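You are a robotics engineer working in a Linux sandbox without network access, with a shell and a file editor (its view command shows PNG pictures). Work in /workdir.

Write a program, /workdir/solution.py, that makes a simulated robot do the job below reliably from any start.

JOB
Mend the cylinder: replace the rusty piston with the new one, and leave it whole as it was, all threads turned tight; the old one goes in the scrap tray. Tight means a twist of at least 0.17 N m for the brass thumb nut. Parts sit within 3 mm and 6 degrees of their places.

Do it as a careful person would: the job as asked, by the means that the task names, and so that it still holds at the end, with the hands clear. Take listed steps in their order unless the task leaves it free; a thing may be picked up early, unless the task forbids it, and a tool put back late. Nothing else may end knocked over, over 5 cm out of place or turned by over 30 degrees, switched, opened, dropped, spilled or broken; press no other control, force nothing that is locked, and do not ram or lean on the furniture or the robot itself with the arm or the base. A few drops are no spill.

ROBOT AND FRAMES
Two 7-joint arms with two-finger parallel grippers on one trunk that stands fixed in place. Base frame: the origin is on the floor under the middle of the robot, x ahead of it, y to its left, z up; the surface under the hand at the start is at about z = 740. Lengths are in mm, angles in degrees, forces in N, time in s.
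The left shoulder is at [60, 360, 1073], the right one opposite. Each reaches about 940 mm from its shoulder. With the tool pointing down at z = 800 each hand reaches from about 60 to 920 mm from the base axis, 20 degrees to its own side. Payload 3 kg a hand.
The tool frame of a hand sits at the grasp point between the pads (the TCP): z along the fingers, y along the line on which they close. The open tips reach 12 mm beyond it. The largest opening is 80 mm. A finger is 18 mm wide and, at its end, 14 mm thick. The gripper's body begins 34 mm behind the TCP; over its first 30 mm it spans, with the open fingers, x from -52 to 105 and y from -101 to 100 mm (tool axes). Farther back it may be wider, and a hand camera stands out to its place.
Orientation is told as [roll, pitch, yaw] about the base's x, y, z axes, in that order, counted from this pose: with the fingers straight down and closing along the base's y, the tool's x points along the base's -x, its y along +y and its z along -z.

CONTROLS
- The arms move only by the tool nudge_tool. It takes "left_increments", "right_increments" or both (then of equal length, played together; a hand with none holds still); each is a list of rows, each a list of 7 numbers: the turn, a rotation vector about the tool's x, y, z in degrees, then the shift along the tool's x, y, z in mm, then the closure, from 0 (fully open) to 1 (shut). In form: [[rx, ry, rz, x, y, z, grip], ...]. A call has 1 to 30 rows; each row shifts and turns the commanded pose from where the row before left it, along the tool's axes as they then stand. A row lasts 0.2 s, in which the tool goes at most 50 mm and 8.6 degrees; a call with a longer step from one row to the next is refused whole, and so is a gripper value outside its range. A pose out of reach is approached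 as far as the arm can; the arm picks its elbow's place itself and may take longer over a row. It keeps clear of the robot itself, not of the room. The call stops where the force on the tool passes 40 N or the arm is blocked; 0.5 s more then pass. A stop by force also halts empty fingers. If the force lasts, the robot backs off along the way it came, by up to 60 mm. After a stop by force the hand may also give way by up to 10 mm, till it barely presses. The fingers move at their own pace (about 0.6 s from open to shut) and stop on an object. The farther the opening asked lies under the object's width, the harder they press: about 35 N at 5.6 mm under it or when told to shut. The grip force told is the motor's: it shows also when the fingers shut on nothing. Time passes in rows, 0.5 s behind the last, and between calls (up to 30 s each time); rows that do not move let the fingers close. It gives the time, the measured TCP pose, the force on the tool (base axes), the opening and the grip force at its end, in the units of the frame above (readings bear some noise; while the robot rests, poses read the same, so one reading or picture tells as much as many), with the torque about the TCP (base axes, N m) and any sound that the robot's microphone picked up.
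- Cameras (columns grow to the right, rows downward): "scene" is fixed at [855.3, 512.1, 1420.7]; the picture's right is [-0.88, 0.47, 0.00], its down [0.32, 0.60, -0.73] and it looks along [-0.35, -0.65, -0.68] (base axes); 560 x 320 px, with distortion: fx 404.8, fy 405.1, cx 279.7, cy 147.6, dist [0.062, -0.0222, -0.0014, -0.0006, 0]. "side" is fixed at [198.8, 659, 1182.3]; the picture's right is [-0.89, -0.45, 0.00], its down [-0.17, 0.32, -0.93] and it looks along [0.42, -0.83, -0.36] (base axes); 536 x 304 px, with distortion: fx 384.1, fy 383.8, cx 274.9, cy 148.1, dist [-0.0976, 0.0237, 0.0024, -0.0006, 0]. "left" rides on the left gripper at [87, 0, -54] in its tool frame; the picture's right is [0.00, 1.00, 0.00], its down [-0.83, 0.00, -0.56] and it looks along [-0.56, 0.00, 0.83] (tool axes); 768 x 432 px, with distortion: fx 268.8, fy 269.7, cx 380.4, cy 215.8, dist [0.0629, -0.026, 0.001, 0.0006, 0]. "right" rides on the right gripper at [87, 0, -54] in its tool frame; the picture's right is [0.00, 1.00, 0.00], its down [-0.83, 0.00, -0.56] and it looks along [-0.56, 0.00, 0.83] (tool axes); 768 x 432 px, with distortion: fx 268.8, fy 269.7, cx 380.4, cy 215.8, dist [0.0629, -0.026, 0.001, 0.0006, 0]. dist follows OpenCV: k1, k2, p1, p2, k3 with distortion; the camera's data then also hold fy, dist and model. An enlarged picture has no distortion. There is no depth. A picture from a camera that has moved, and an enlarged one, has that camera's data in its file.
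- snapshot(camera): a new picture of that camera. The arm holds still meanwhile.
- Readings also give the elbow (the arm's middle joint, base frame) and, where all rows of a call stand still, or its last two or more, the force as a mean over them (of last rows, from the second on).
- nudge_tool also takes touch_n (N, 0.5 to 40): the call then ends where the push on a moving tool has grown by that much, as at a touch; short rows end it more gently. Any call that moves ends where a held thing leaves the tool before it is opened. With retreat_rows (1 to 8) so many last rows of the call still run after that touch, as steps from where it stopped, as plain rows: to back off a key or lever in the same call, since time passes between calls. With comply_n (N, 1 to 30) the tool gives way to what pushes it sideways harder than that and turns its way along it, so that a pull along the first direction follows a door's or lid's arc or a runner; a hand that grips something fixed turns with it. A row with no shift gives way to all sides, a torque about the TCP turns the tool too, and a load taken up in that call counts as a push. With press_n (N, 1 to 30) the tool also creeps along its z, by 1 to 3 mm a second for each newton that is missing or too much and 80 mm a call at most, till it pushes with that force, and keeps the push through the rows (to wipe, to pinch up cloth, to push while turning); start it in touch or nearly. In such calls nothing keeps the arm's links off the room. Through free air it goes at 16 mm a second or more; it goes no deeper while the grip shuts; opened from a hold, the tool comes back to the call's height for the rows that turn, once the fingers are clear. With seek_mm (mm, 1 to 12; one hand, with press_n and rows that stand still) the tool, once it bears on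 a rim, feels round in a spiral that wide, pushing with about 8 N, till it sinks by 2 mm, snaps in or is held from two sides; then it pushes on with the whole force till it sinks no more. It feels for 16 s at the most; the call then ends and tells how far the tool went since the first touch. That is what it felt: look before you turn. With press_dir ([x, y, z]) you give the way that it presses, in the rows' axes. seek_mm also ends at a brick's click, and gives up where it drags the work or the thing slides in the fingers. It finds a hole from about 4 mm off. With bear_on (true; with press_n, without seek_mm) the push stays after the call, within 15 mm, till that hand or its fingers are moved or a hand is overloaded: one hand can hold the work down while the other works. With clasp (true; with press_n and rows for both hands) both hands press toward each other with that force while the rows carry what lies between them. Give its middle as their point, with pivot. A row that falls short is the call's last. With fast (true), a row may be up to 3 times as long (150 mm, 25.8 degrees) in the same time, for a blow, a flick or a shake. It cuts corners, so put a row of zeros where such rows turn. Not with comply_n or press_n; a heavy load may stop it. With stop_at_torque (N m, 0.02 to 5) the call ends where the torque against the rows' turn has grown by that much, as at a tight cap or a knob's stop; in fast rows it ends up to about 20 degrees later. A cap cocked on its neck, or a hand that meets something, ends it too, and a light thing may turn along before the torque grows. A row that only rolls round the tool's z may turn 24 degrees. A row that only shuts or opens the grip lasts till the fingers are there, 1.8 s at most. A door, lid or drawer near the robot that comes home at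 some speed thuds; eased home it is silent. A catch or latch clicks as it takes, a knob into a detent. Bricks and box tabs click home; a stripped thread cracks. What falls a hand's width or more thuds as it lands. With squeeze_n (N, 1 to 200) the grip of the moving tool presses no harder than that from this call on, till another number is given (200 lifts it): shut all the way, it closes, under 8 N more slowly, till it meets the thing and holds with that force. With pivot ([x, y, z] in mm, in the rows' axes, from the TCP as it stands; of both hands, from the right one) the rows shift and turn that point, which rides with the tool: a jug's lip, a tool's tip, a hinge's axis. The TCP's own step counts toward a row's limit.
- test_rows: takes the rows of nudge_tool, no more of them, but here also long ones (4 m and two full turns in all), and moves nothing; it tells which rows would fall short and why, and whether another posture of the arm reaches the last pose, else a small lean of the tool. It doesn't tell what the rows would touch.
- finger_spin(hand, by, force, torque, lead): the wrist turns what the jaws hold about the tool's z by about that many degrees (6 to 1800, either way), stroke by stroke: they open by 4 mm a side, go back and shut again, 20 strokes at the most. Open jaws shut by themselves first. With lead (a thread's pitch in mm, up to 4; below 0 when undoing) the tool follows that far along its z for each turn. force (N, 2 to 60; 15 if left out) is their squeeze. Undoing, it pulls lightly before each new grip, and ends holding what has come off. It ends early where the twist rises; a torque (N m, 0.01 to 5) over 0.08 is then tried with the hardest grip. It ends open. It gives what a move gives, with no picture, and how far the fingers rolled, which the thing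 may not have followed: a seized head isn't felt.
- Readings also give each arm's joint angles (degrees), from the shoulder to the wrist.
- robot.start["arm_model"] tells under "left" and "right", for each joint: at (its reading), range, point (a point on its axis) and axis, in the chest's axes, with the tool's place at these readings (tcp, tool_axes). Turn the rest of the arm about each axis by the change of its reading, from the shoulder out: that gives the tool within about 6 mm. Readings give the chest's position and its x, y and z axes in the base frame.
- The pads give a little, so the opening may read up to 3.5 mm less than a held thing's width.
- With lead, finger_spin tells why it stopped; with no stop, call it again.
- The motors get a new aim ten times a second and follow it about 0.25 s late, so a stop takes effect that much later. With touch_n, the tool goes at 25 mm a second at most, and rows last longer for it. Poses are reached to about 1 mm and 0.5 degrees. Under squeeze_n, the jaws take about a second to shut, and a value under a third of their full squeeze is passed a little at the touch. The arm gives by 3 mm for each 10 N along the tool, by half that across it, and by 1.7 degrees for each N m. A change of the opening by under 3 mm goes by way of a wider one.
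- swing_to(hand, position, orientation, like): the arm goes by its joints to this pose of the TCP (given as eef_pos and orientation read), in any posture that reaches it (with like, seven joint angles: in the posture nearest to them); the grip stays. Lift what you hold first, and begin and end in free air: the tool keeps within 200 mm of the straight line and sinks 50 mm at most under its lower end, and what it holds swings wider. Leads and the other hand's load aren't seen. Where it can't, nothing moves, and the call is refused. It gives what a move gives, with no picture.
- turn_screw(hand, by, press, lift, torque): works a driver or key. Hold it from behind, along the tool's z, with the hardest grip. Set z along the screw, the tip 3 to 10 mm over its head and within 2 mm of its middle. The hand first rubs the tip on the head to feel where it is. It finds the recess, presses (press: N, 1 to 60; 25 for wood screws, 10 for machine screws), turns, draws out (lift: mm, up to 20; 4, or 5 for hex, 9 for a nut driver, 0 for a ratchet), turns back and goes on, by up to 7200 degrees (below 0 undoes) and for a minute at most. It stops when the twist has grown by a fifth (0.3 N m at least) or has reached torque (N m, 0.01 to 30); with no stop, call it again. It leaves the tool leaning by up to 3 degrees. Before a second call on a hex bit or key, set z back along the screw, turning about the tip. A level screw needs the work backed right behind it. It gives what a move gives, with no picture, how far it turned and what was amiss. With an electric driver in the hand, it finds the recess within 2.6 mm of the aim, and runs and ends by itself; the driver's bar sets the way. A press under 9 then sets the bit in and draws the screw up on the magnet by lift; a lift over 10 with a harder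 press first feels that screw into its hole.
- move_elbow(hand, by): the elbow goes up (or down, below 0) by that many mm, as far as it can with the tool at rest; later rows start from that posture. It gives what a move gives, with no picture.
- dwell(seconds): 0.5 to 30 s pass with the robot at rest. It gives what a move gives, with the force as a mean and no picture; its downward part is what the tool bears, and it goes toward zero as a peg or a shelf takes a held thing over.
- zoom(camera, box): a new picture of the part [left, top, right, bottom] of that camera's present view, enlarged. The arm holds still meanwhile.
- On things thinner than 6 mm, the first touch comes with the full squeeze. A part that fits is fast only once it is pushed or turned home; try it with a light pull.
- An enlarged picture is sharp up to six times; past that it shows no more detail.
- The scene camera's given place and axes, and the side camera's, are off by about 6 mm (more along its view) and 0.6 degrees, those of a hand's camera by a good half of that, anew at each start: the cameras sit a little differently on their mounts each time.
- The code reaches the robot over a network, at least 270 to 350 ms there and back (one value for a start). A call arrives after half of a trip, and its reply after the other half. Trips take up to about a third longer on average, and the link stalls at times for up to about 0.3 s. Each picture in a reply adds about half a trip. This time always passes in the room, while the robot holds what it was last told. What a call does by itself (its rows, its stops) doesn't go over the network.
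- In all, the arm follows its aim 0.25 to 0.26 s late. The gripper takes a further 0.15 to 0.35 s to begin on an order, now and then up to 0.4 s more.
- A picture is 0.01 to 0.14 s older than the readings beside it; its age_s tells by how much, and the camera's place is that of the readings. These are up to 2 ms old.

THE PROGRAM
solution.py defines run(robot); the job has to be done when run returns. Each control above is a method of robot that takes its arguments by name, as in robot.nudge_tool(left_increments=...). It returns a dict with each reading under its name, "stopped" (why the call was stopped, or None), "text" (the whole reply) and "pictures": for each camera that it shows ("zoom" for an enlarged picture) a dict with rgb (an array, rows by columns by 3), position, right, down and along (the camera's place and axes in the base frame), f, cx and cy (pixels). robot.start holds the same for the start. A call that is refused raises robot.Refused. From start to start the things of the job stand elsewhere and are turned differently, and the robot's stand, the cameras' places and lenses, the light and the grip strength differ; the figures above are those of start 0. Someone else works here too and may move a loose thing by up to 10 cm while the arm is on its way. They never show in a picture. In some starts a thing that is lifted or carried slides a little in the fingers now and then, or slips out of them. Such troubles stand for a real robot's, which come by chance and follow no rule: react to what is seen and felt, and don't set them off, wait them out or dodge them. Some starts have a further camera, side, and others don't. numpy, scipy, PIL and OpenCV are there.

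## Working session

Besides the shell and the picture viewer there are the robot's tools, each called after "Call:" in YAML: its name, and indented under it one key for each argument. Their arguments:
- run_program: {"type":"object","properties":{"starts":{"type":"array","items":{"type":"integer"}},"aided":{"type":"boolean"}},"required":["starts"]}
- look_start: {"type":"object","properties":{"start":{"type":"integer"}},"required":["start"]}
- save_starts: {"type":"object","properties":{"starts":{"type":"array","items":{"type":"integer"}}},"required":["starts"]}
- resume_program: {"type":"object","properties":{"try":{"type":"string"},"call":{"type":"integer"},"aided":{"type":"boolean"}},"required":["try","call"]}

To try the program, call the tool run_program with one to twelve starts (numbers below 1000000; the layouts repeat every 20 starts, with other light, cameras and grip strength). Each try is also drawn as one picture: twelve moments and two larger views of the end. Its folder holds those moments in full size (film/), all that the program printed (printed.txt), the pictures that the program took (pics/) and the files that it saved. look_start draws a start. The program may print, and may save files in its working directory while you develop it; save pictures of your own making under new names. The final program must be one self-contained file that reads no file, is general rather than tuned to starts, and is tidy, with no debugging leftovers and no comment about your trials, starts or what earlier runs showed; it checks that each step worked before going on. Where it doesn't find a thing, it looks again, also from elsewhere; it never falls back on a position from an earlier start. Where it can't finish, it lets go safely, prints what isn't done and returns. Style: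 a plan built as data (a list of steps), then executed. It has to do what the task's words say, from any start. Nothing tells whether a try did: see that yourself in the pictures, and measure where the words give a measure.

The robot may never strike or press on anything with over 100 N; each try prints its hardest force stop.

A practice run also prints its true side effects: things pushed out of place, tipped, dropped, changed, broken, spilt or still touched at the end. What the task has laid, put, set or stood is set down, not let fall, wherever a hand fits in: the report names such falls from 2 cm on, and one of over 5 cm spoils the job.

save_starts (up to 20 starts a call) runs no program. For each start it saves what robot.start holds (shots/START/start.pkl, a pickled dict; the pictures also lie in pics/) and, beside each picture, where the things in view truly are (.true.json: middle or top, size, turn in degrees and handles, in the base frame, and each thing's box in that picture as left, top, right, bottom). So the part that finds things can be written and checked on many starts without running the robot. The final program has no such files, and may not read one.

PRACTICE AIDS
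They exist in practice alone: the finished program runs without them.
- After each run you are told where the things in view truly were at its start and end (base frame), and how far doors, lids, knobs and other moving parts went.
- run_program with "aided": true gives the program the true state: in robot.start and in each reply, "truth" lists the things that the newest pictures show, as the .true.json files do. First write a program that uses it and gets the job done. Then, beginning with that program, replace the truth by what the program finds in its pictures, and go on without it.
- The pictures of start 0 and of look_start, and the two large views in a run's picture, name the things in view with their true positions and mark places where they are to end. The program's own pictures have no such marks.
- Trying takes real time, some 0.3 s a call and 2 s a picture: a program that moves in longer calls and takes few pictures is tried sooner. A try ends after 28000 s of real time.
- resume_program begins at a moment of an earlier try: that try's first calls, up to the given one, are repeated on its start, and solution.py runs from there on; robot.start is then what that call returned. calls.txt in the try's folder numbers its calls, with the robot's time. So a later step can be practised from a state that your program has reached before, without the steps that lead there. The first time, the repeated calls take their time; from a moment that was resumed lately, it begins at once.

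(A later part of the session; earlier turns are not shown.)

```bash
            taker.move(withdrawn(other, 45))
            taker.approach(other)
            taker.set_jaws(0, squeeze_n=FULL_SQUEEZE)
            if abs(taker.opening - taken.hold.width) > 2.5:
                raise Setback(f"the {taker.name} hand missed the {load.thing.name}")
            self.let_go()
            self.arm, taker.load = taker, taken
        finally:
            for arm in sorted(self.arms, key=lambda arm: arm.load is not None):
                if not arm.load:
                    arm.set_jaws(max(load.hold.opening, taken.hold.opening))
                arm.move(withdrawn(arm.pose, 45), outposts[arm], standing[arm])
            self.use(self.arm)

    def carry(self, place, height):
        """Bring the load's foot to this height over a place; gives the pose that it is to have there."""
        load = self.load
        _, tool = self.planner(load.thing).delivery(self.arm, load, place)
        if tool is None:
            raise Setback(f"the {self.arm.name} hand cannot bring the {load.thing.name} to the {place}")
        self.tried.append((self.arm, tool))
        self.travel(raised(tool, height - apply(tool @ load.grip, load.thing.kind.skin)[:, 2].min()))
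        return tool @ load.grip

    def set_down(self, place):
        """Put the load down on the mat or in the tray."""
        arm, load, thing, bench = self.arm, self.load, self.load.thing, self.bench
        goal = self.carry(place, MAT_LEVEL + HOVER)
        if place == "tray" and not (bench.note_thing(arm.look(), bench.tray)
                                    and bench.in_tray(apply(goal, (0, 0, 45)), 40)):
            raise Setback("the tray is not where it was last seen")
        self.check_grip()
        tool, slack = goal @ inverse(load.grip), 6 if load.exact and place == "mat" else 15
        touched = arm.creep(raised(tool, slack), 4.0, 4.0) or arm.creep(raised(tool, -slack - 3), 3.0, 1.5)
        if not touched or arm.pose[2, 3] - tool[2, 3] > slack:
            load.exact = False
            raise Setback(f"the {thing.name} did not touch down where it should")
        self.let_go()
        if load.exact and place == "mat":
            thing.pose = upright((*thing.pose[:2, 3], MAT_LEVEL), yaw_of(thing.pose))
        thing.sure = load.exact
        arm.rise(arm.pose[2, 3] + HOVER)

    def insert(self):
        """Lower the load into its place on the cylinder; a nut comes to rest on the start of its thread."""
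        arm, load, thing, bench = self.arm, self.load, self.load.thing, self.bench
        seat = inverse(bench.cylinder) @ self.carry("cylinder", MAT_LEVEL + ROD_TOP + 18)
        self.locate_cylinder()
        self.check_grip()
        proud = THREAD_LENGTH if thing.kind is NUT else 0.0
        tool = bench.cylinder @ seat @ inverse(load.grip)
        arm.approach(raised(tool, thing.entry + 4))
        arm.creep(raised(arm.pose, tool[2, 3] + proud - 4 - arm.pose[2, 3]), 5.0, 1.5)
        for _ in range(2):
            if arm.pose[2, 3] > tool[2, 3] + proud + 2.5:
                arm.play([arm.row()] * 3, press_n=8.0, seek_mm=4.0, press_dir=list(-arm.pose[2, :3]))
        if arm.pose[2, 3] > tool[2, 3] + proud + 2.5:
            arm.creep(raised(arm.pose, tool[2, 3] + thing.entry + 10 - arm.pose[2, 3]), 15.0)
            raise Setback(f"the {thing.name} does not go into its place")
        thing.fitted, thing.proud, arm.load = True, proud, None

    # ---- turning a nut

    def over_nut(self, nut, yaw):
        x, y, z = apply(self.bench.pose_of(nut), NUT.hull.max(0) * (0, 0, 1))
        return tool_pose((x, y, max(z, OVER_BUSH)), yaw)

    def wind_up(self, nut, way, sink=0.0):
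        """Open the jaws, roll back for a new stroke and centre on the nut."""
        arm = self.arm
        arm.play([arm.row(shift=(0, 0, sink))] + arm.jaw_rows(NUT.holds[0].opening)
                 + arm.roll_rows(-way * arm.roll_room(-way)))
        arm.approach(self.over_nut(nut, tool_yaw(arm.pose)))

    def turn(self, nut, angle, pace, squeeze, then=(), **options):
        """Grip a nut and turn it clockwise by an angle; gives how far the hand went and whether it was stopped."""
        arm, before = self.arm, self.arm.yaw()
        gripping = arm.jaw_rows(0) if arm.closure < 1 else []
        stopped = arm.play(gripping + arm.roll_rows(angle, pace) + [arm.row(shift=(0, 0, z)) for z in then],
                           squeeze_n=squeeze, **options)
        self.check_width(nut, NUT.holds[0])
        angle = before - arm.yaw()
        nut.proud = min(THREAD_LENGTH, nut.proud - THREAD_PITCH * angle / 360)
        return angle, bool(stopped)

    def unscrew(self, nut):
        """Turn a nut back, stroke by stroke, until a light pull shows that it is free."""
        arm, pull = self.arm, 0.0
        for _ in range(MOST_STROKES):
            self.wind_up(nut, -1, pull)
            angle = arm.roll_room(-1)
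            pull = 3.0 if nut.proud + THREAD_PITCH * angle / 360 > THREAD_LENGTH else 0.0
            self.turn(nut, -angle, 24.0, TURNING_SQUEEZE, then=(-pull, 0, 0, 0) if pull else ())
            if pull and arm.force[2] > -2:
                arm.play([arm.row(shift=(0, 0, -1.5))] + [arm.row()] * 3, squeeze_n=FULL_SQUEEZE)
                if arm.force[2] > -2:
                    return
        raise Setback(f"the {nut.name} does not come off")

    def screw_down(self, nut, angle, pace, squeeze):
        """Turn a nut down, stroke by stroke, by an angle or until it is snug; gives how far it went."""
        arm, done, snug = self.arm, 0.0, False
        while not snug and done < angle - 8:
            if arm.roll_room(1) < 30:
                self.wind_up(nut, 1)
            stroke, snug = self.turn(nut, min(angle - done, arm.roll_room(1)), pace, squeeze, stop_at_torque=SNUG_TWIST)
            done += stroke
        return done

    def reach_for_nut(self, nut):
        """Bring the open jaws round a nut on its stud, with room to turn it either way."""
        self.use_nearest(self.bench.pose_of(nut)[:3, 3])
        self.reach_for(nut, NUT.holds[0], self.over_nut(nut, self.arm.middle_yaw(self.over_nut(nut, 0)) + 60))

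    def leave_nut(self, nut):
        """Let go of a nut and look down on it; gives how far over its seat it is."""
        arm, pose = self.arm, self.bench.pose_of(nut)
        arm.set_jaws(NUT.holds[0].opening)
        arm.rise(arm.pose[2, 3] + HOVER)
        view = arm.look(apply(pose, NUT.hull), 14.0)
        patch = self.bench.patch_of(view, nut, pose, 10.0)
        if patch is None:
            raise Setback(f"the {nut.name} does not show on its stud")
        return nut.proud + fit_outline(NUT, [(view, patch)], pose, (0.2, 0.2, 10, 0, 0, 0))[0][2, 3] - pose[2, 3]

    # ---- the steps

    def calibrate(self):
        """Find how the hand cameras really sit, and the cylinder's exact place, from views of the two nuts."""
        bench, seen, miss = self.bench, [], np.inf
        for arm in sorted(self.arms, key=lambda arm: arm is not self.arm):
            self.use(arm)
            for turn, height, aside in CALIBRATION_VIEWS:
                self.go_to_see(apply(bench.cylinder, (0, 0, NUT_SEAT + 10)), turn, height, aside)
                view = arm.look(np.concatenate([apply(bench.pose_of(nut), NUT.hull) for nut in bench.nuts]), 20.0)
                patches = [(view.patch_of(NUT, bench.pose_of(nut), 18.0), nut) for nut in bench.nuts]
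                seen += [(arm.name, view, patch, nut) for patch, nut in patches if patch]
                if len(seen) >= 2:
                    corrections, bench.cylinder, miss = fit_cameras(seen, bench.cylinder)
                    for each in self.arms:
                        each.correction = corrections.get(each.name, np.eye(4))
        if len(seen) < 12 or miss > 0.35:
            for arm in self.arms:
                arm.correction = np.eye(4)
            self.overview()
            raise Setback("the views of the nuts do not agree")

    def find_spare(self, name):
        self.overview()
        self.find(self.bench.things[name])

    def set_aside(self, name):
        thing = self.bench.things[name]
        if not (self.load or thing.fitted or thing.sure):
            self.find(thing)
        if self.load or not self.bench.stands_on_mat(thing):
            self.take(thing, "mat")
            self.set_down("mat")
            self.locate(thing) if thing.sure else self.find(thing)
        if thing.fitted or thing.pose[2, 3] > MAT_LEVEL + 30:
            raise Setback(f"the {name} is not on the mat")

    def scrap(self, name):
        bench, thing = self.bench, self.bench.things[name]
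        if not (self.load or thing.fitted or thing.sure):
            self.find(thing)
        if self.load or not bench.in_tray(bench.pose_of(thing)[:3, 3]) or self.planner(thing).pick("tray", self.arm):
            self.take(thing, "tray")
            self.set_down("tray")
            self.find(thing)
        if thing.fitted or not bench.in_tray(thing.pose[:3, 3]):
            raise Setback(f"the {name} is not in the tray")

    def fit(self, name):
        thing = self.bench.things[name]
        self.take(thing, "cylinder")
        opening = self.load.hold.opening
        self.insert()
        self.arm.set_jaws(opening)
        self.arm.rise(self.free_height(self.arm.pose))

    def screw_on(self, name):
        """Run a nut down to just short of the cover, which one nut alone would tilt."""
        nut = self.bench.things[name]
        self.take(nut, "cylinder")
        self.insert()
        self.screw_down(nut, 360 * THREAD_LENGTH / THREAD_PITCH - SHORT_OF_SEAT, 24.0, TURNING_SQUEEZE)
        proud = self.leave_nut(nut)
        if proud > 1.0:
            nut.proud = proud
            raise Setback(f"the {name} stopped short of the cover")

    def seat_cover(self):
        """Draw the cover down flat: one nut is eased back until the other meets it after a short turn."""
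        first, second = self.bench.nuts
        for _ in range(4):
            self.reach_for_nut(first)
            self.screw_down(first, 720.0, 4.0, FULL_SQUEEZE)
            self.turn(first, -25.0, 8.0, FULL_SQUEEZE)
            self.leave_nut(first)
            self.reach_for_nut(second)
            angle = self.screw_down(second, 720.0, 4.0, FULL_SQUEEZE)
            self.leave_nut(second)
            if angle < 130:
                return
        raise Setback("the cover does not come down flat")

    def tighten(self, name):
        """Turn a nut on in small steps until it bears the full twist."""
        nut, twists = self.bench.things[name], [0.0]
        self.reach_for_nut(nut)
        while np.mean(twists[-2:]) < TIGHT_TWIST and len(twists) < 45:
            self.turn(nut, 2.0, 2.0, FULL_SQUEEZE)
            twists.append(self.arm.twist)
        if abs(self.leave_nut(nut)) > 1.5 or np.mean(twists[-2:]) < TIGHT_TWIST:
            raise Setback(f"the {name} is not tight yet")

    def stand_clear(self):
        self.use(None)

    def recover(self):
        """After a setback: open fingers that hold nothing loose, and get up out of the way."""
        arm = self.arm
        if arm is None or self.bench.cylinder is None:
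            return
        if not arm.load and arm.closure > 0.99:
            arm.set_jaws(min(80.0, arm.opening + 9))
        arm.rise(self.free_height(arm.pose))
        self.use(arm)

    def give_up(self):
        """Put down whatever is held and take the hands away."""
        for action in (self.recover, lambda: self.load and self.set_down("mat"), self.stand_clear):
            try:
                action()
            except Exception as trouble:
                print(f"While stopping: {trouble}")


@dataclass(frozen=True)
class Step:
    words: str
    skill: callable
    subjects: tuple = ()


PLAN = [
    Step("find the cylinder and the tray", Job.survey),
    Step("calibrate the hand cameras", Job.calibrate),
    Step("find the new piston", Job.find_spare, ("new piston",)),
    Step("take off the first nut", Job.set_aside, ("first nut",)),
    Step("take off the second nut", Job.set_aside, ("second nut",)),
    Step("take off the cover", Job.set_aside, ("cover",)),
    Step("put the rusty piston in the tray", Job.scrap, ("rusty piston",)),
    Step("fit the new piston", Job.fit, ("new piston",)),
    Step("fit the cover", Job.fit, ("cover",)),
    Step("screw on the first nut", Job.screw_on, ("first nut",)),
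    Step("screw on the second nut", Job.screw_on, ("second nut",)),
    Step("draw the cover down flat", Job.seat_cover),
    Step("tighten the first nut", Job.tighten, ("first nut",)),
    Step("tighten the second nut", Job.tighten, ("second nut",)),
    Step("take the hands away", Job.stand_clear),
]
ATTEMPTS = 8


def carry_out(job, step, refused):
    """Try a step until it works; gives whether it did."""
    job.tried.clear()
    for attempt in range(ATTEMPTS):
        try:
            if attempt:
                job.recover()
            step.skill(job, *step.subjects)
            return True
        except (Setback, refused) as setback:
            print(f"Setback while trying to {step.words}: {setback}.")
    return False


def run(robot):
    job = Job(robot)
    for index, step in enumerate(PLAN):
        if not carry_out(job, step, robot.Refused):
            job.give_up()
            print("Not done: " + "; ".join(later.words for later in PLAN[index:]) + ".")
            return
    print("The cylinder is mended.")
E
python3 - <<'E'
def sub(f,a,b):
    s=open(f).read(); assert s.count(a)==1,(f,a,s.count(a)); open(f,'w').write(s.replace(a,b))
f='src/p2.py'
s=open(f).read()
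i=s.index('def fit_tumbled'); j=s.index('def fit_cameras')
s=s[:i]+s[j:]
s+='''def lying(middle, kind, yaw, tilt):
    """The pose of a thing whose middle is at a point and whose axis tilts toward a bearing."""
    return upright(middle, yaw) @ frame(turn=(0, tilt, 0)) @ frame(-kind.middle)


def with_level_y(pose, kind):
    """The same pose of a round thing, turned about its axis until its y axis is level."""
    return lying(apply(pose, kind.middle), kind, np.degrees(np.arctan2(pose[1, 2], pose[0, 2])), tilt_of(pose))


def measure(kind, seen, before):
    """The pose of a thing that shows in several close views, however it lies; None if it is something else."""
    middle = crossing(seen)
    pose, miss = fit_outline(kind, seen, lying(middle, kind, 0, 0), (20, 20, 20, 0, 0, 0))
    if miss > 0.5:
        fits = [fit_outline(kind, seen, lying(middle, kind, yaw, tilt), (20, 20, 20, 60, 60, 0))
                for yaw in range(0, 360, 60) for tilt in (30, 80)]
        pose, miss = min(fits, key=lambda fit: fit[1])
        pose = with_level_y(pose, kind)
    if miss > 1.5:
        return None
    if kind is NEW_PISTON:
        def rod_shows(pose):
            rod = apply(pose, [(0, 0, z) for z in range(30, 90, 4)])
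            return (rod[:, 2].min() > TABLE_LEVEL) + np.mean([view.sample(view.mask("metal"), rod, 0.0) for view, _ in seen])
        pose = max(pose, pose @ frame((0, 0, 17), (0, 180, 0)), key=rod_shows)
    if kind is COVER:
        pose = pose @ frame(turn=(0, 0, nearest_angle(cover_turn(seen, pose), yaw_of(before) - yaw_of(pose), 180)))
    return pose


def cover_turn(seen, pose):
    """By what angle about its bush the cover's long edges are turned from this pose."""
    half_x, half_y, top = COVER_PLATE
    edges = [(x, side * half_y, top) for side in (-1, 1) for x in np.arange(4 - half_x, half_x, 4)]
    outward = np.sign(edges) * (0, 1.5, 0)

    def contrast(turn):
        inner, outer = (apply(pose @ frame(turn=(0, 0, turn)), edges + side * outward) for side in (-1, 1))
        return sum(np.minimum(abs(view.sample(image, inner, 0.0) - view.sample(image, outer, 0.0)), most).mean() / most
                   for view, _ in seen for image, most in ((view.warm, 0.12), (view.light, 25.0)))
    return max(np.arange(0, 180, 1.0), key=contrast)


'''
s=s.replace("else None\n\ndef lying","else None\n\n\ndef lying")
open(f,'w').write(s)
E
cat > dev/harness.py <<'E'


# ================================================================ development harness (not part of the final program)
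import pickle as _pk, base64 as _b64, zlib as _zl, traceback as _tb, builtins as _bi, time as _time
np.set_printoptions(precision=2, suppress=True, linewidth=200)
_OPT = {}
_LOG = []


def _log(*a):
    _LOG.append(" ".join(map(str, a)))


def print(*a):
    _log(*a)
    _bi.print(*a)


def _p(pose):
    if pose is None:
        return "None"
    if pose[2, 2] < -0.3:
        return f"{pose[:3, 3]} tyaw {tool_yaw(pose):.1f} lean {lean_of(pose):.1f}"
    return f"{pose[:3, 3]} yaw {yaw_of(pose):.2f} tilt {tilt_of(pose):.1f}"


class _Spy:
    def __init__(self, robot, count):
        self._r, self.count, self.start, self.Refused = robot, count, robot.start, robot.Refused
        self.truth, self.pics, self.last_truth, self.keys = {}, [], [], set()

    def __getattr__(self, name):
        def call(**k):
            self.count += 1
            d = getattr(self._r, name)(**k)
            hand = next((h for h in ("left", "right") if f"{h}_increments" in k), None)
            if hand:
                o = {a: b for a, b in k.items() if "incr" not in a}
                g = lambda key: d.get(f"{hand}_{key}")
                _log(f"  #{self.count} t{d['time']} {hand[0]} n{len(k[hand + '_increments'])} {o or ''} p{g('eef_pos')} o{g('orientation')} "
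                     f"F{g('mean force') or g('ft_force')} Tz{g('wrist_torque')[2]} op{g('opening')} j7 {g('joint angles')[6]}"
                     + (f" STOP {d['stopped'].replace('the force on the tool changed by as much as was asked', 'TOUCH').split('; the commanded')[0][:260]}" if d["stopped"] else ""))
                if "seek_mm" in k or _OPT.get("text") or any(w in d["text"] for w in ("crack", "thud", "click", "sound", "heard")):
                    _log("     TEXT", " | ".join(l for l in d["text"].split("\n") if not l.startswith(("left_", "right_", "chest")))[:600])
                if "crack" in d["text"]:
                    print("CRACK at", self.count)
            else:
                _log(f"  #{self.count} {name} {k}")
                for pic in d.get("pictures", {}).values():
                    self.pics.append((self.count, k.get("camera"), {**pic, "truth": d.get("truth")}))
            if not hand:
                self.last_truth = d.get("truth") or []
            for t in d.get("truth") or []:
                if "centre" in t:
                    key = (t["name"], tuple(t["centre"]), t["tilt"], t["yaw"])
                    if not hand and key not in self.truth:
                        self.truth[key] = 1
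                        _log("     TRUTH", *key)
            return d
        return call


def _dump(job):
    b = job.bench
    return dict(arm=job.arm and job.arm.name,
                arms={a.name: {**{k: v for k, v in a.__dict__.items() if k not in ("robot", "lens", "load")},
                               "lens": a.lens.__dict__} for a in job.arms},
                things={n: {k: v for k, v in t.__dict__.items() if k in ("fitted", "proud", "pose", "sure")} for n, t in b.things.items()},
                bench={k: v for k, v in b.__dict__.items() if k not in ("things", "nuts", "tray", "cover")})


def _load(state, robot):
    job = Job.__new__(Job)
    job.bench, job.arms, job.tried = Bench(), [], []
    job.bench.__dict__.update(state["bench"])
    for n, t in state["things"].items():
        job.bench.things[n].__dict__.update(t)
    for n, d in state["arms"].items():
        a = Arm.__new__(Arm)
        job.arms.append(a)
        a.__dict__.update(d)
        a.lens = Lens.__new__(Lens)
        a.lens.__dict__.update(d["lens"])
        a.robot, a.load = robot, None
    job.arm = next((a for a in job.arms if a.name == state["arm"]), None)
    return job


def _trace(owner, name, show):
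    inner = owner[name] if isinstance(owner, dict) else getattr(owner, name)

    def outer(*a, **k):
        t = _time.process_time()
        r = inner(*a, **k)
        t = _time.process_time() - t
        text = show(r, *a)
        if text is not None:
            _log(f"     {name}:", text, f"({t:.1f}s)" if t > 1 else "")
        return r
    owner.__setitem__(name, outer) if isinstance(owner, dict) else setattr(owner, name, outer)


def _ld(load):
    return f"hold {load.hold.centre} short {load.hold.short} exact {load.exact} grip turn {turn_of(load.grip @ FINGERS_DOWN)}"


_trace(globals(), "fit_cameras", lambda r, seen, c: f"n{len(seen)} " + " ".join(f"{k} {v[:3, 3]} {turn_of(v)}" for k, v in r[0].items()) + f" cyl {_p(r[1])} miss {r[2]:.2f}")
_trace(globals(), "fit_plate", lambda r, v, pl, g, *a: f"{pl[0]} {_p(r)}" + ("" if r is None else f" d {r[:2, 3] - g[:2, 3]} {yaw_of(r) - yaw_of(g):.2f}"))
_trace(globals(), "fit_outline", lambda r, kind, seen, g, sp, *a: None if sp[3] > 30 or sp[5] > 30 else f"{kind.colour} n{len(seen)} {_p(r[0])} miss {r[1]:.2f} d {r[0][:3, 3] - g[:3, 3]}")
_trace(globals(), "measure", lambda r, kind, seen, *a: f"{kind.colour} n{len(seen)} {_p(r)}" + ("" if r is None else f" axis {r[:3, 2]}"))
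_trace(Bench, "candidates", lambda r, b, t, v: f"{t.name} " + " ".join(str(p.round()) for p in r))
_trace(Bench, "settle", lambda r, b, t, p: f"{t.name} fitted {t.fitted} proud {t.proud:.1f} {_p(t.pose)}")
_trace(Bench, "take_in", lambda r, b, v: "; ".join(f"{t.name} {t.pose[:3, 3].round()}{'' if t.sure else '?'}" for t in r))
_trace(Job, "see_grip", lambda r, job: f"{r[:3, 3]} vs grip {job.load.grip[:3, 3]} turn {turn_of(inverse(job.load.grip) @ r)}")
_trace(Planner, "pick", lambda r, pl, place, a: f"{pl.thing.name} -> {place}: " + (f"{r[0].name} {_p(r[2])} {_ld(r[1])}" if r else "None"))
_trace(Job, "carry", lambda r, job, *a: _p(r))
_trace(Job, "turn", lambda r, job, nut, *a: f"{r[0]:.1f} {'STOPPED' * r[1]} proud {nut.proud:.2f} twist {job.arm.twist:.2f}")
_trace(Job, "leave_nut", lambda r, job, nut: f"{nut.name} seen {r:.2f} reckoned {nut.proud:.2f}")


def run(robot):
    first, count = 0, 0
    if "state" in _OPT:
        first, count, state = _pk.loads(_zl.decompress(_b64.b64decode(_OPT["state"])))
    spy = _OPT["spy"] = _Spy(robot, count)
    job = _load(state, spy) if "state" in _OPT else Job(spy)
    try:
        if "before" in _OPT:
            _OPT["before"](job)
        for index, step in list(enumerate(PLAN))[first:_OPT.get("until")]:
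            if index in _OPT.get("skip", ()):
                continue
            _log(f"STEP {index} at call {spy.count}: {step.words}")
            _pk.dump((index, spy.count, _dump(job)), open(f"state_{index}.pkl", "wb"))
            if not carry_out(job, step, robot.Refused):
                job.give_up()
                print("Not done from", step.words)
                return
        _pk.dump((index + 1, spy.count, _dump(job)), open(f"state_{index + 1}.pkl", "wb"))
        if "after" in _OPT:
            _OPT["after"](job)
        print("FINISHED at call", spy.count)
    except Exception:
        print(_tb.format_exc())
    finally:
        _pk.dump(spy.pics, open("pics.pkl", "wb"))
        open("log.txt", "w").write("\n".join(_LOG) + "\n")
E
python3 build.py; cat > t10.py <<'E'
# offline planner test
import time,pickle,numpy as np
exec(open('solution.py').read())
class R: pass
def mk(s):
    r=R(); r.start=pickle.load(open(f'shots/{s}/start.pkl','rb')); job=Job(r)
    from truth import truth
    b=job.bench
    for t in truth(s):
        n=t['name']
        if n=='demonstration cylinder': b.cylinder=upright((*t['centre'][:2],MAT_LEVEL),t['yaw'])
        if n=='scrap tray': b.tray.pose=upright((*t['centre'][:2],MAT_LEVEL),t['yaw'])
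        if n=='new piston': b.things[n].pose=upright((*t['centre'][:2],MAT_LEVEL),0)
        if n=='cylinder service board':
            b.mat=upright((*t['centre'][:2],MAT_LEVEL),t['yaw']+90); b.mat_half=np.array([158,398.])
    b.mat_seen=(b.beyond_mat(GRID)<0).astype(np.uint8)
    return job
def show(job,thing,place):
    t=time.time(); pl=job.planner(thing); c=pl.pick(place,job.arms[0])
    print(thing.name,place,f'{time.time()-t:.1f}s', c and (c[0].name,_p(c[2]),_ld(c[1])))
    if c:
        for to in (place,'mat','other hand'):
            cost,r=pl.delivery(c[0],c[1],to)
            if r is not None:
                print('     ',to,round(cost,2),_p(r) if to!='other hand' else (_p(r[0]),r[0][:3,2],_p(r[1]),r[1][:3,2],_ld(r[2]))); break
if __name__=='__main__':
  for s in (0,1,15,19):
    job=mk(s); b=job.bench; T=b.things; print('==',s)
    p=T['new piston']
    if s in (15,19):
        c=np.array((751,163,778) if s==15 else (753,-40,778.)); ax=np.array([np.sin(np.radians(62)),0,np.cos(np.radians(62))])
        p.pose=lying(c-38.5*ax,NEW_PISTON,0,62)
    for n in ('first nut','second nut','cover','rusty piston'):
        show(job,T[n],'tray' if 'rusty' in n else 'mat'); T[n].fitted=False
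        T[n].pose=job.planner(T[n]).goals('tray' if 'rusty' in n else 'mat')[0]
    show(job,p,'cylinder')
    if s==0:
        for yaw in (0,90,200):
            p.pose=lying((560,-100,752+19.5),NEW_PISTON,yaw,98); show(job,p,'cylinder')
        p.pose=upright((600,180,752)); 
        r=T['rusty piston']; r.pose=lying((560,-100,752+14),RUSTY_PISTON,30,98); show(job,r,'tray'); r.pose=b.tray.pose
    p.fitted=True
    for n in ('cover','first nut','second nut'):
        if s==0:
            keep=T[n].pose
            T[n].pose=keep@frame((0,0,26 if n=='cover' else 15),(0,180,0)); show(job,T[n],'cylinder')
            if n=='first nut': T[n].pose=lying(keep[:3,3]+(0,0,12.4),NUT,20,90); show(job,T[n],'cylinder')
            T[n].pose=keep
        show(job,T[n],'cylinder'); T[n].fitted=True
E
python3 t10.py
```

```text
1718 lines
== 0
first nut mat 0.4s ('left', '[524.64  75.33 869.08] tyaw -55.0 lean 0.0', 'hold (0, 0, 9.25) short 5.75 exact True grip turn [0. 0. 0.]')
      mat 0.14 [480. 210. 767.] tyaw -30.0 lean 0.0
second nut mat 0.5s ('left', '[509.36 -11.33 869.08] tyaw -55.0 lean 0.0', 'hold (0, 0, 9.25) short 5.75 exact True grip turn [0. 0. 0.]')
      mat 0.44 [ 480. -150.  767.] tyaw -15.0 lean 0.0
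cover mat 0.3s ('left', '[517.  32. 849.] tyaw -100.0 lean 0.0', 'hold (0, 0, 13.0) short 8.0 exact True grip turn [0. 0. 0.]')
      mat 0.27 [560. 310. 773.] tyaw 15.0 lean 0.0
rusty piston tray 0.6s ('right', '[517.  32. 858.] tyaw 35.0 lean 0.0', 'hold (0, 0, 72.0) short 0.0 exact True grip turn [0. 0. 0.]')
      tray 0.03 [ 628. -216.  828.] tyaw 18.0 lean 0.0
new piston cylinder 0.3s ('left', '[601. 180. 824.] tyaw -30.0 lean 0.0', 'hold (0, 0, 72.0) short 0.0 exact True grip turn [0. 0. 0.]')
      cylinder 1.24 [517.  32. 858.] tyaw -55.0 lean 0.0
new piston cylinder 2.6s None
new piston cylinder 71.3s ('right', '[ 560.   -100.03  772.5 ] tyaw 90.0 lean 2.0', 'hold (0, 0, 8.5) short 1.0 exact False grip turn [  0. 100.   0.]')
      other hand 1.26 ('[ 580.  190. 1050.] tyaw 90.0 lean 50.0', array([ 0.  ,  0.77, -0.64]), '[ 580.    239.41 1090.17] tyaw 75.0 lean 50.0', array([-0.  , -0.77, -0.64]), 'hold (0, 0, 72.0) short 0.0 exact False grip turn [0. 0. 0.]')
new piston cylinder 2.5s None
rusty piston tray 0.7s ('right', '[ 531.04 -116.72  775.95] tyaw 30.0 lean 22.0', 'hold (0, 0, 8.5) short 6.0 exact False grip turn [  0. 120.   0.]')
      tray 5.76 [ 630.07 -255.45  780.7 ] tyaw 93.0 lean 30.0
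cover cylinder 59.6s ('left', '[667. -50. 773.] tyaw 0.0 lean 0.0', 'hold (-27, 0, 13.0) short 8.0 exact False grip turn [  -0. -180.   -0.]')
      other hand 1.57 ('[ 600.  190. 1050.] yaw 150.00 tilt 90.0', array([ 0., -1., -0.]), '[ 553.23  174.   1077.  ] yaw -150.00 tilt 90.0', array([0., 1., 0.]), 'hold (27, 0, 13.0) short 8.0 exact False grip turn [  0.   0. 180.]')
cover cylinder 0.0s ('left', '[640. -50. 773.] tyaw 0.0 lean 0.0', 'hold (0, 0, 13.0) short 8.0 exact True grip turn [0. 0. 0.]')
      cylinder 2.37 [517.  32. 849.] tyaw -100.0 lean 0.0
first nut cylinder 11.6s ('left', '[500.   210.   766.25] tyaw -45.0 lean 0.0', 'hold (0, 0, 9.25) short 8.5 exact False grip turn [  -0. -180.   -0.]')
      other hand 2.92 ('[ 500.  210. 1050.] yaw -150.00 tilt 90.0', array([ 0., -1., -0.]), '[ 500.    195.75 1050.  ] yaw -120.00 tilt 90.0', array([0., 1., 0.]), 'hold (0, 0, 9.25) short 5.75 exact False grip turn [0. 0. 0.]')
first nut cylinder 23.0s ('left', '[498.15 209.33 769.8 ] tyaw 20.0 lean 20.0', 'hold (0, 0, 9.25) short 5.75 exact False grip turn [  0. 110.   0.]')
      other hand 3.34 ('[ 500.  210. 1050.] tyaw -90.0 lean 55.0', array([ 0.  , -0.82, -0.57]), '[ 500.    200.58 1050.  ] tyaw -0.0 lean 55.0', array([ 0.  ,  0.82, -0.57]), 'hold (0, 0, 9.25) short 5.75 exact False grip turn [0. 0. 0.]')
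first nut cylinder 0.2s ('left', '[500. 210. 767.] tyaw -45.0 lean 0.0', 'hold (0, 0, 9.25) short 5.75 exact True grip turn [0. 0. 0.]')
      cylinder 1.85 [524.64  75.33 863.  ] tyaw 65.0 lean 0.0
second nut cylinder 19.7s ('left', '[ 500.   -150.    766.25] tyaw -45.0 lean 0.0', 'hold (0, 0, 9.25) short 8.5 exact False grip turn [  -0. -180.   -0.]')
      other hand 2.92 ('[ 500.  210. 1050.] yaw -150.00 tilt 90.0', array([ 0., -1., -0.]), '[ 500.    195.75 1050.  ] yaw -120.00 tilt 90.0', array([0., 1., 0.]), 'hold (0, 0, 9.25) short 5.75 exact False grip turn [0. 0. 0.]')
second nut cylinder 0.3s ('left', '[ 500. -150.  767.] tyaw -45.0 lean 0.0', 'hold (0, 0, 9.25) short 5.75 exact True grip turn [0. 0. 0.]')
      cylinder 1.88 [509.36 -11.33 863.  ] tyaw 65.0 lean 0.0
== 1
first nut mat 0.4s ('left', '[646.4   49.88 869.08] tyaw -35.0 lean 0.0', 'hold (0, 0, 9.25) short 5.75 exact True grip turn [0. 0. 0.]')
      mat 0.31 [600. 170. 767.] tyaw -45.0 lean 0.0
second nut mat 0.4s ('left', '[683.6  -29.88 869.08] tyaw -35.0 lean 0.0', 'hold (0, 0, 9.25) short 5.75 exact True grip turn [0. 0. 0.]')
      mat 0.21 [600. 170. 767.] tyaw -45.0 lean 0.0
cover mat 0.2s ('left', '[665.  10. 849.] tyaw -65.0 lean 0.0', 'hold (0, 0, 13.0) short 8.0 exact True grip turn [0. 0. 0.]')
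      mat 0.02 [720. 210. 773.] tyaw -15.0 lean 0.0
rusty piston tray 0.6s ('right', '[665.  10. 858.] tyaw 25.0 lean 0.0', 'hold (0, 0, 72.0) short 0.0 exact True grip turn [0. 0. 0.]')
      tray 0.04 [ 757. -242.  828.] tyaw 14.0 lean 0.0
new piston cylinder 0.2s ('left', '[843. 146. 824.] tyaw -15.0 lean 12.0', 'hold (0, 0, 72.0) short 0.0 exact True grip turn [ 0. 12.  0.]')
      cylinder 2.53 [665.  10. 858.] tyaw -35.0 lean 12.0
cover cylinder 0.0s ('left', '[720. 210. 773.] tyaw 0.0 lean 0.0', 'hold (0, 0, 13.0) short 8.0 exact True grip turn [0. 0. 0.]')
      cylinder 2.12 [665.  10. 849.] tyaw -65.0 lean 0.0
first nut cylinder 0.3s ('left', '[ 600. -150.  767.] tyaw -75.0 lean 0.0', 'hold (0, 0, 9.25) short 5.75 exact True grip turn [0. 0. 0.]')
      cylinder 1.84 [646.4   49.88 863.  ] tyaw 70.0 lean 0.0
second nut cylinder 0.2s ('left', '[600. 170. 767.] tyaw -45.0 lean 0.0', 'hold (0, 0, 9.25) short 5.75 exact True grip turn [0. 0. 0.]')
      cylinder 1.86 [683.6  -29.88 863.  ] tyaw 70.0 lean 0.0
== 15
first nut mat 0.4s ('left', '[520.6   81.19 869.08] tyaw -34.0 lean 0.0', 'hold (0, 0, 9.25) short 5.75 exact True grip turn [0. 0. 0.]')
      mat 0.15 [440. 190. 767.] tyaw -30.0 lean 0.0
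second nut mat 0.5s ('left', '[537.4   -5.19 869.08] tyaw -34.0 lean 0.0', 'hold (0, 0, 9.25) short 5.75 exact True grip turn [0. 0. 0.]')
      mat 0.21 [ 440. -130.  767.] tyaw -45.0 lean 0.0
cover mat 0.2s ('left', '[529.  38. 849.] tyaw -79.0 lean 0.0', 'hold (0, 0, 13.0) short 8.0 exact True grip turn [0. 0. 0.]')
      mat 0.01 [600. 230. 773.] tyaw -15.0 lean 0.0
rusty piston tray 0.6s ('right', '[529.  38. 858.] tyaw 56.0 lean 0.0', 'hold (0, 0, 72.0) short 0.0 exact True grip turn [0. 0. 0.]')
      tray 0.0 [ 588. -235.  828.] tyaw 13.0 lean 0.0
new piston cylinder 15.2s ('left', '[716.87 163.   760.92] tyaw 0.0 lean 8.0', 'hold (0, 0, 8.5) short 1.0 exact False grip turn [ 0. 70.  0.]')
      other hand 3.31 ('[ 620.  -90. 1050.] tyaw -90.0 lean 35.0', array([ 0.  , -0.57, -0.82]), '[ 620.  -127.  1101.2] tyaw -90.0 lean 35.0', array([ 0.  ,  0.57, -0.82]), 'hold (0, 0, 72.0) short 0.0 exact False grip turn [0. 0. 0.]')
cover cylinder 0.0s ('left', '[600. 230. 773.] tyaw 0.0 lean 0.0', 'hold (0, 0, 13.0) short 8.0 exact True grip turn [0. 0. 0.]')
      cylinder 2.2 [529.  38. 849.] tyaw -79.0 lean 0.0
first nut cylinder 0.1s ('left', '[480. 210. 767.] tyaw -45.0 lean 0.0', 'hold (0, 0, 9.25) short 5.75 exact True grip turn [0. 0. 0.]')
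      cylinder 1.86 [520.6   81.19 863.  ] tyaw 71.0 lean 0.0
second nut cylinder 0.2s ('left', '[ 460. -130.  767.] tyaw -60.0 lean 0.0', 'hold (0, 0, 9.25) short 5.75 exact True grip turn [0. 0. 0.]')
      cylinder 1.88 [537.4   -5.19 863.  ] tyaw 56.0 lean 0.0
== 19
first nut mat 0.3s ('left', '[530.48 -98.2  869.08] tyaw -67.0 lean 0.0', 'hold (0, 0, 9.25) short 5.75 exact True grip turn [0. 0. 0.]')
      mat 0.1 [460.  30. 767.] tyaw -45.0 lean 0.0
second nut mat 0.2s ('left', '[ 497.52 -179.8   869.08] tyaw -67.0 lean 0.0', 'hold (0, 0, 9.25) short 5.75 exact True grip turn [0. 0. 0.]')
      mat 0.05 [460.  30. 767.] tyaw -45.0 lean 0.0
cover mat 0.1s ('left', '[ 514. -139.  849.] tyaw -112.0 lean 0.0', 'hold (0, 0, 13.0) short 8.0 exact True grip turn [0. 0. 0.]')
      mat 0.03 [520. 130. 773.] tyaw -30.0 lean 0.0
rusty piston tray 0.4s ('right', '[ 514. -139.  858.] tyaw 23.0 lean 0.0', 'hold (0, 0, 72.0) short 0.0 exact True grip turn [0. 0. 0.]')
      tray 0.01 [ 603. -332.  828.] tyaw 2.0 lean 0.0
new piston cylinder 68.1s ('left', '[718.7  -40.   760.88] tyaw 0.0 lean 18.0', 'hold (0, 0, 8.5) short 1.0 exact False grip turn [ 0. 80.  0.]')
      other hand 1.62 ('[ 460. -310. 1050.] tyaw -90.0 lean 40.0', array([ 0.  , -0.64, -0.77]), '[ 460.   -351.46 1097.88] tyaw -90.0 lean 40.0', array([ 0.  ,  0.64, -0.77]), 'hold (0, 0, 72.0) short 0.0 exact False grip turn [0. 0. 0.]')
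cover cylinder 0.0s ('left', '[520. 130. 773.] tyaw 0.0 lean 0.0', 'hold (0, 0, 13.0) short 8.0 exact True grip turn [0. 0. 0.]')
      cylinder 2.37 [ 514. -139.  849.] tyaw -112.0 lean 0.0
first nut cylinder 0.2s ('left', '[580.  30. 767.] tyaw -75.0 lean 0.0', 'hold (0, 0, 9.25) short 5.75 exact True grip turn [0. 0. 0.]')
      cylinder 1.85 [530.48 -98.2  863.  ] tyaw 53.0 lean 0.0
second nut cylinder 0.2s ('left', '[460.  30. 767.] tyaw -45.0 lean 0.0', 'hold (0, 0, 9.25) short 5.75 exact True grip turn [0. 0. 0.]')
      cylinder 1.87 [ 497.52 -179.8   863.  ] tyaw 53.0 lean 0.0
```

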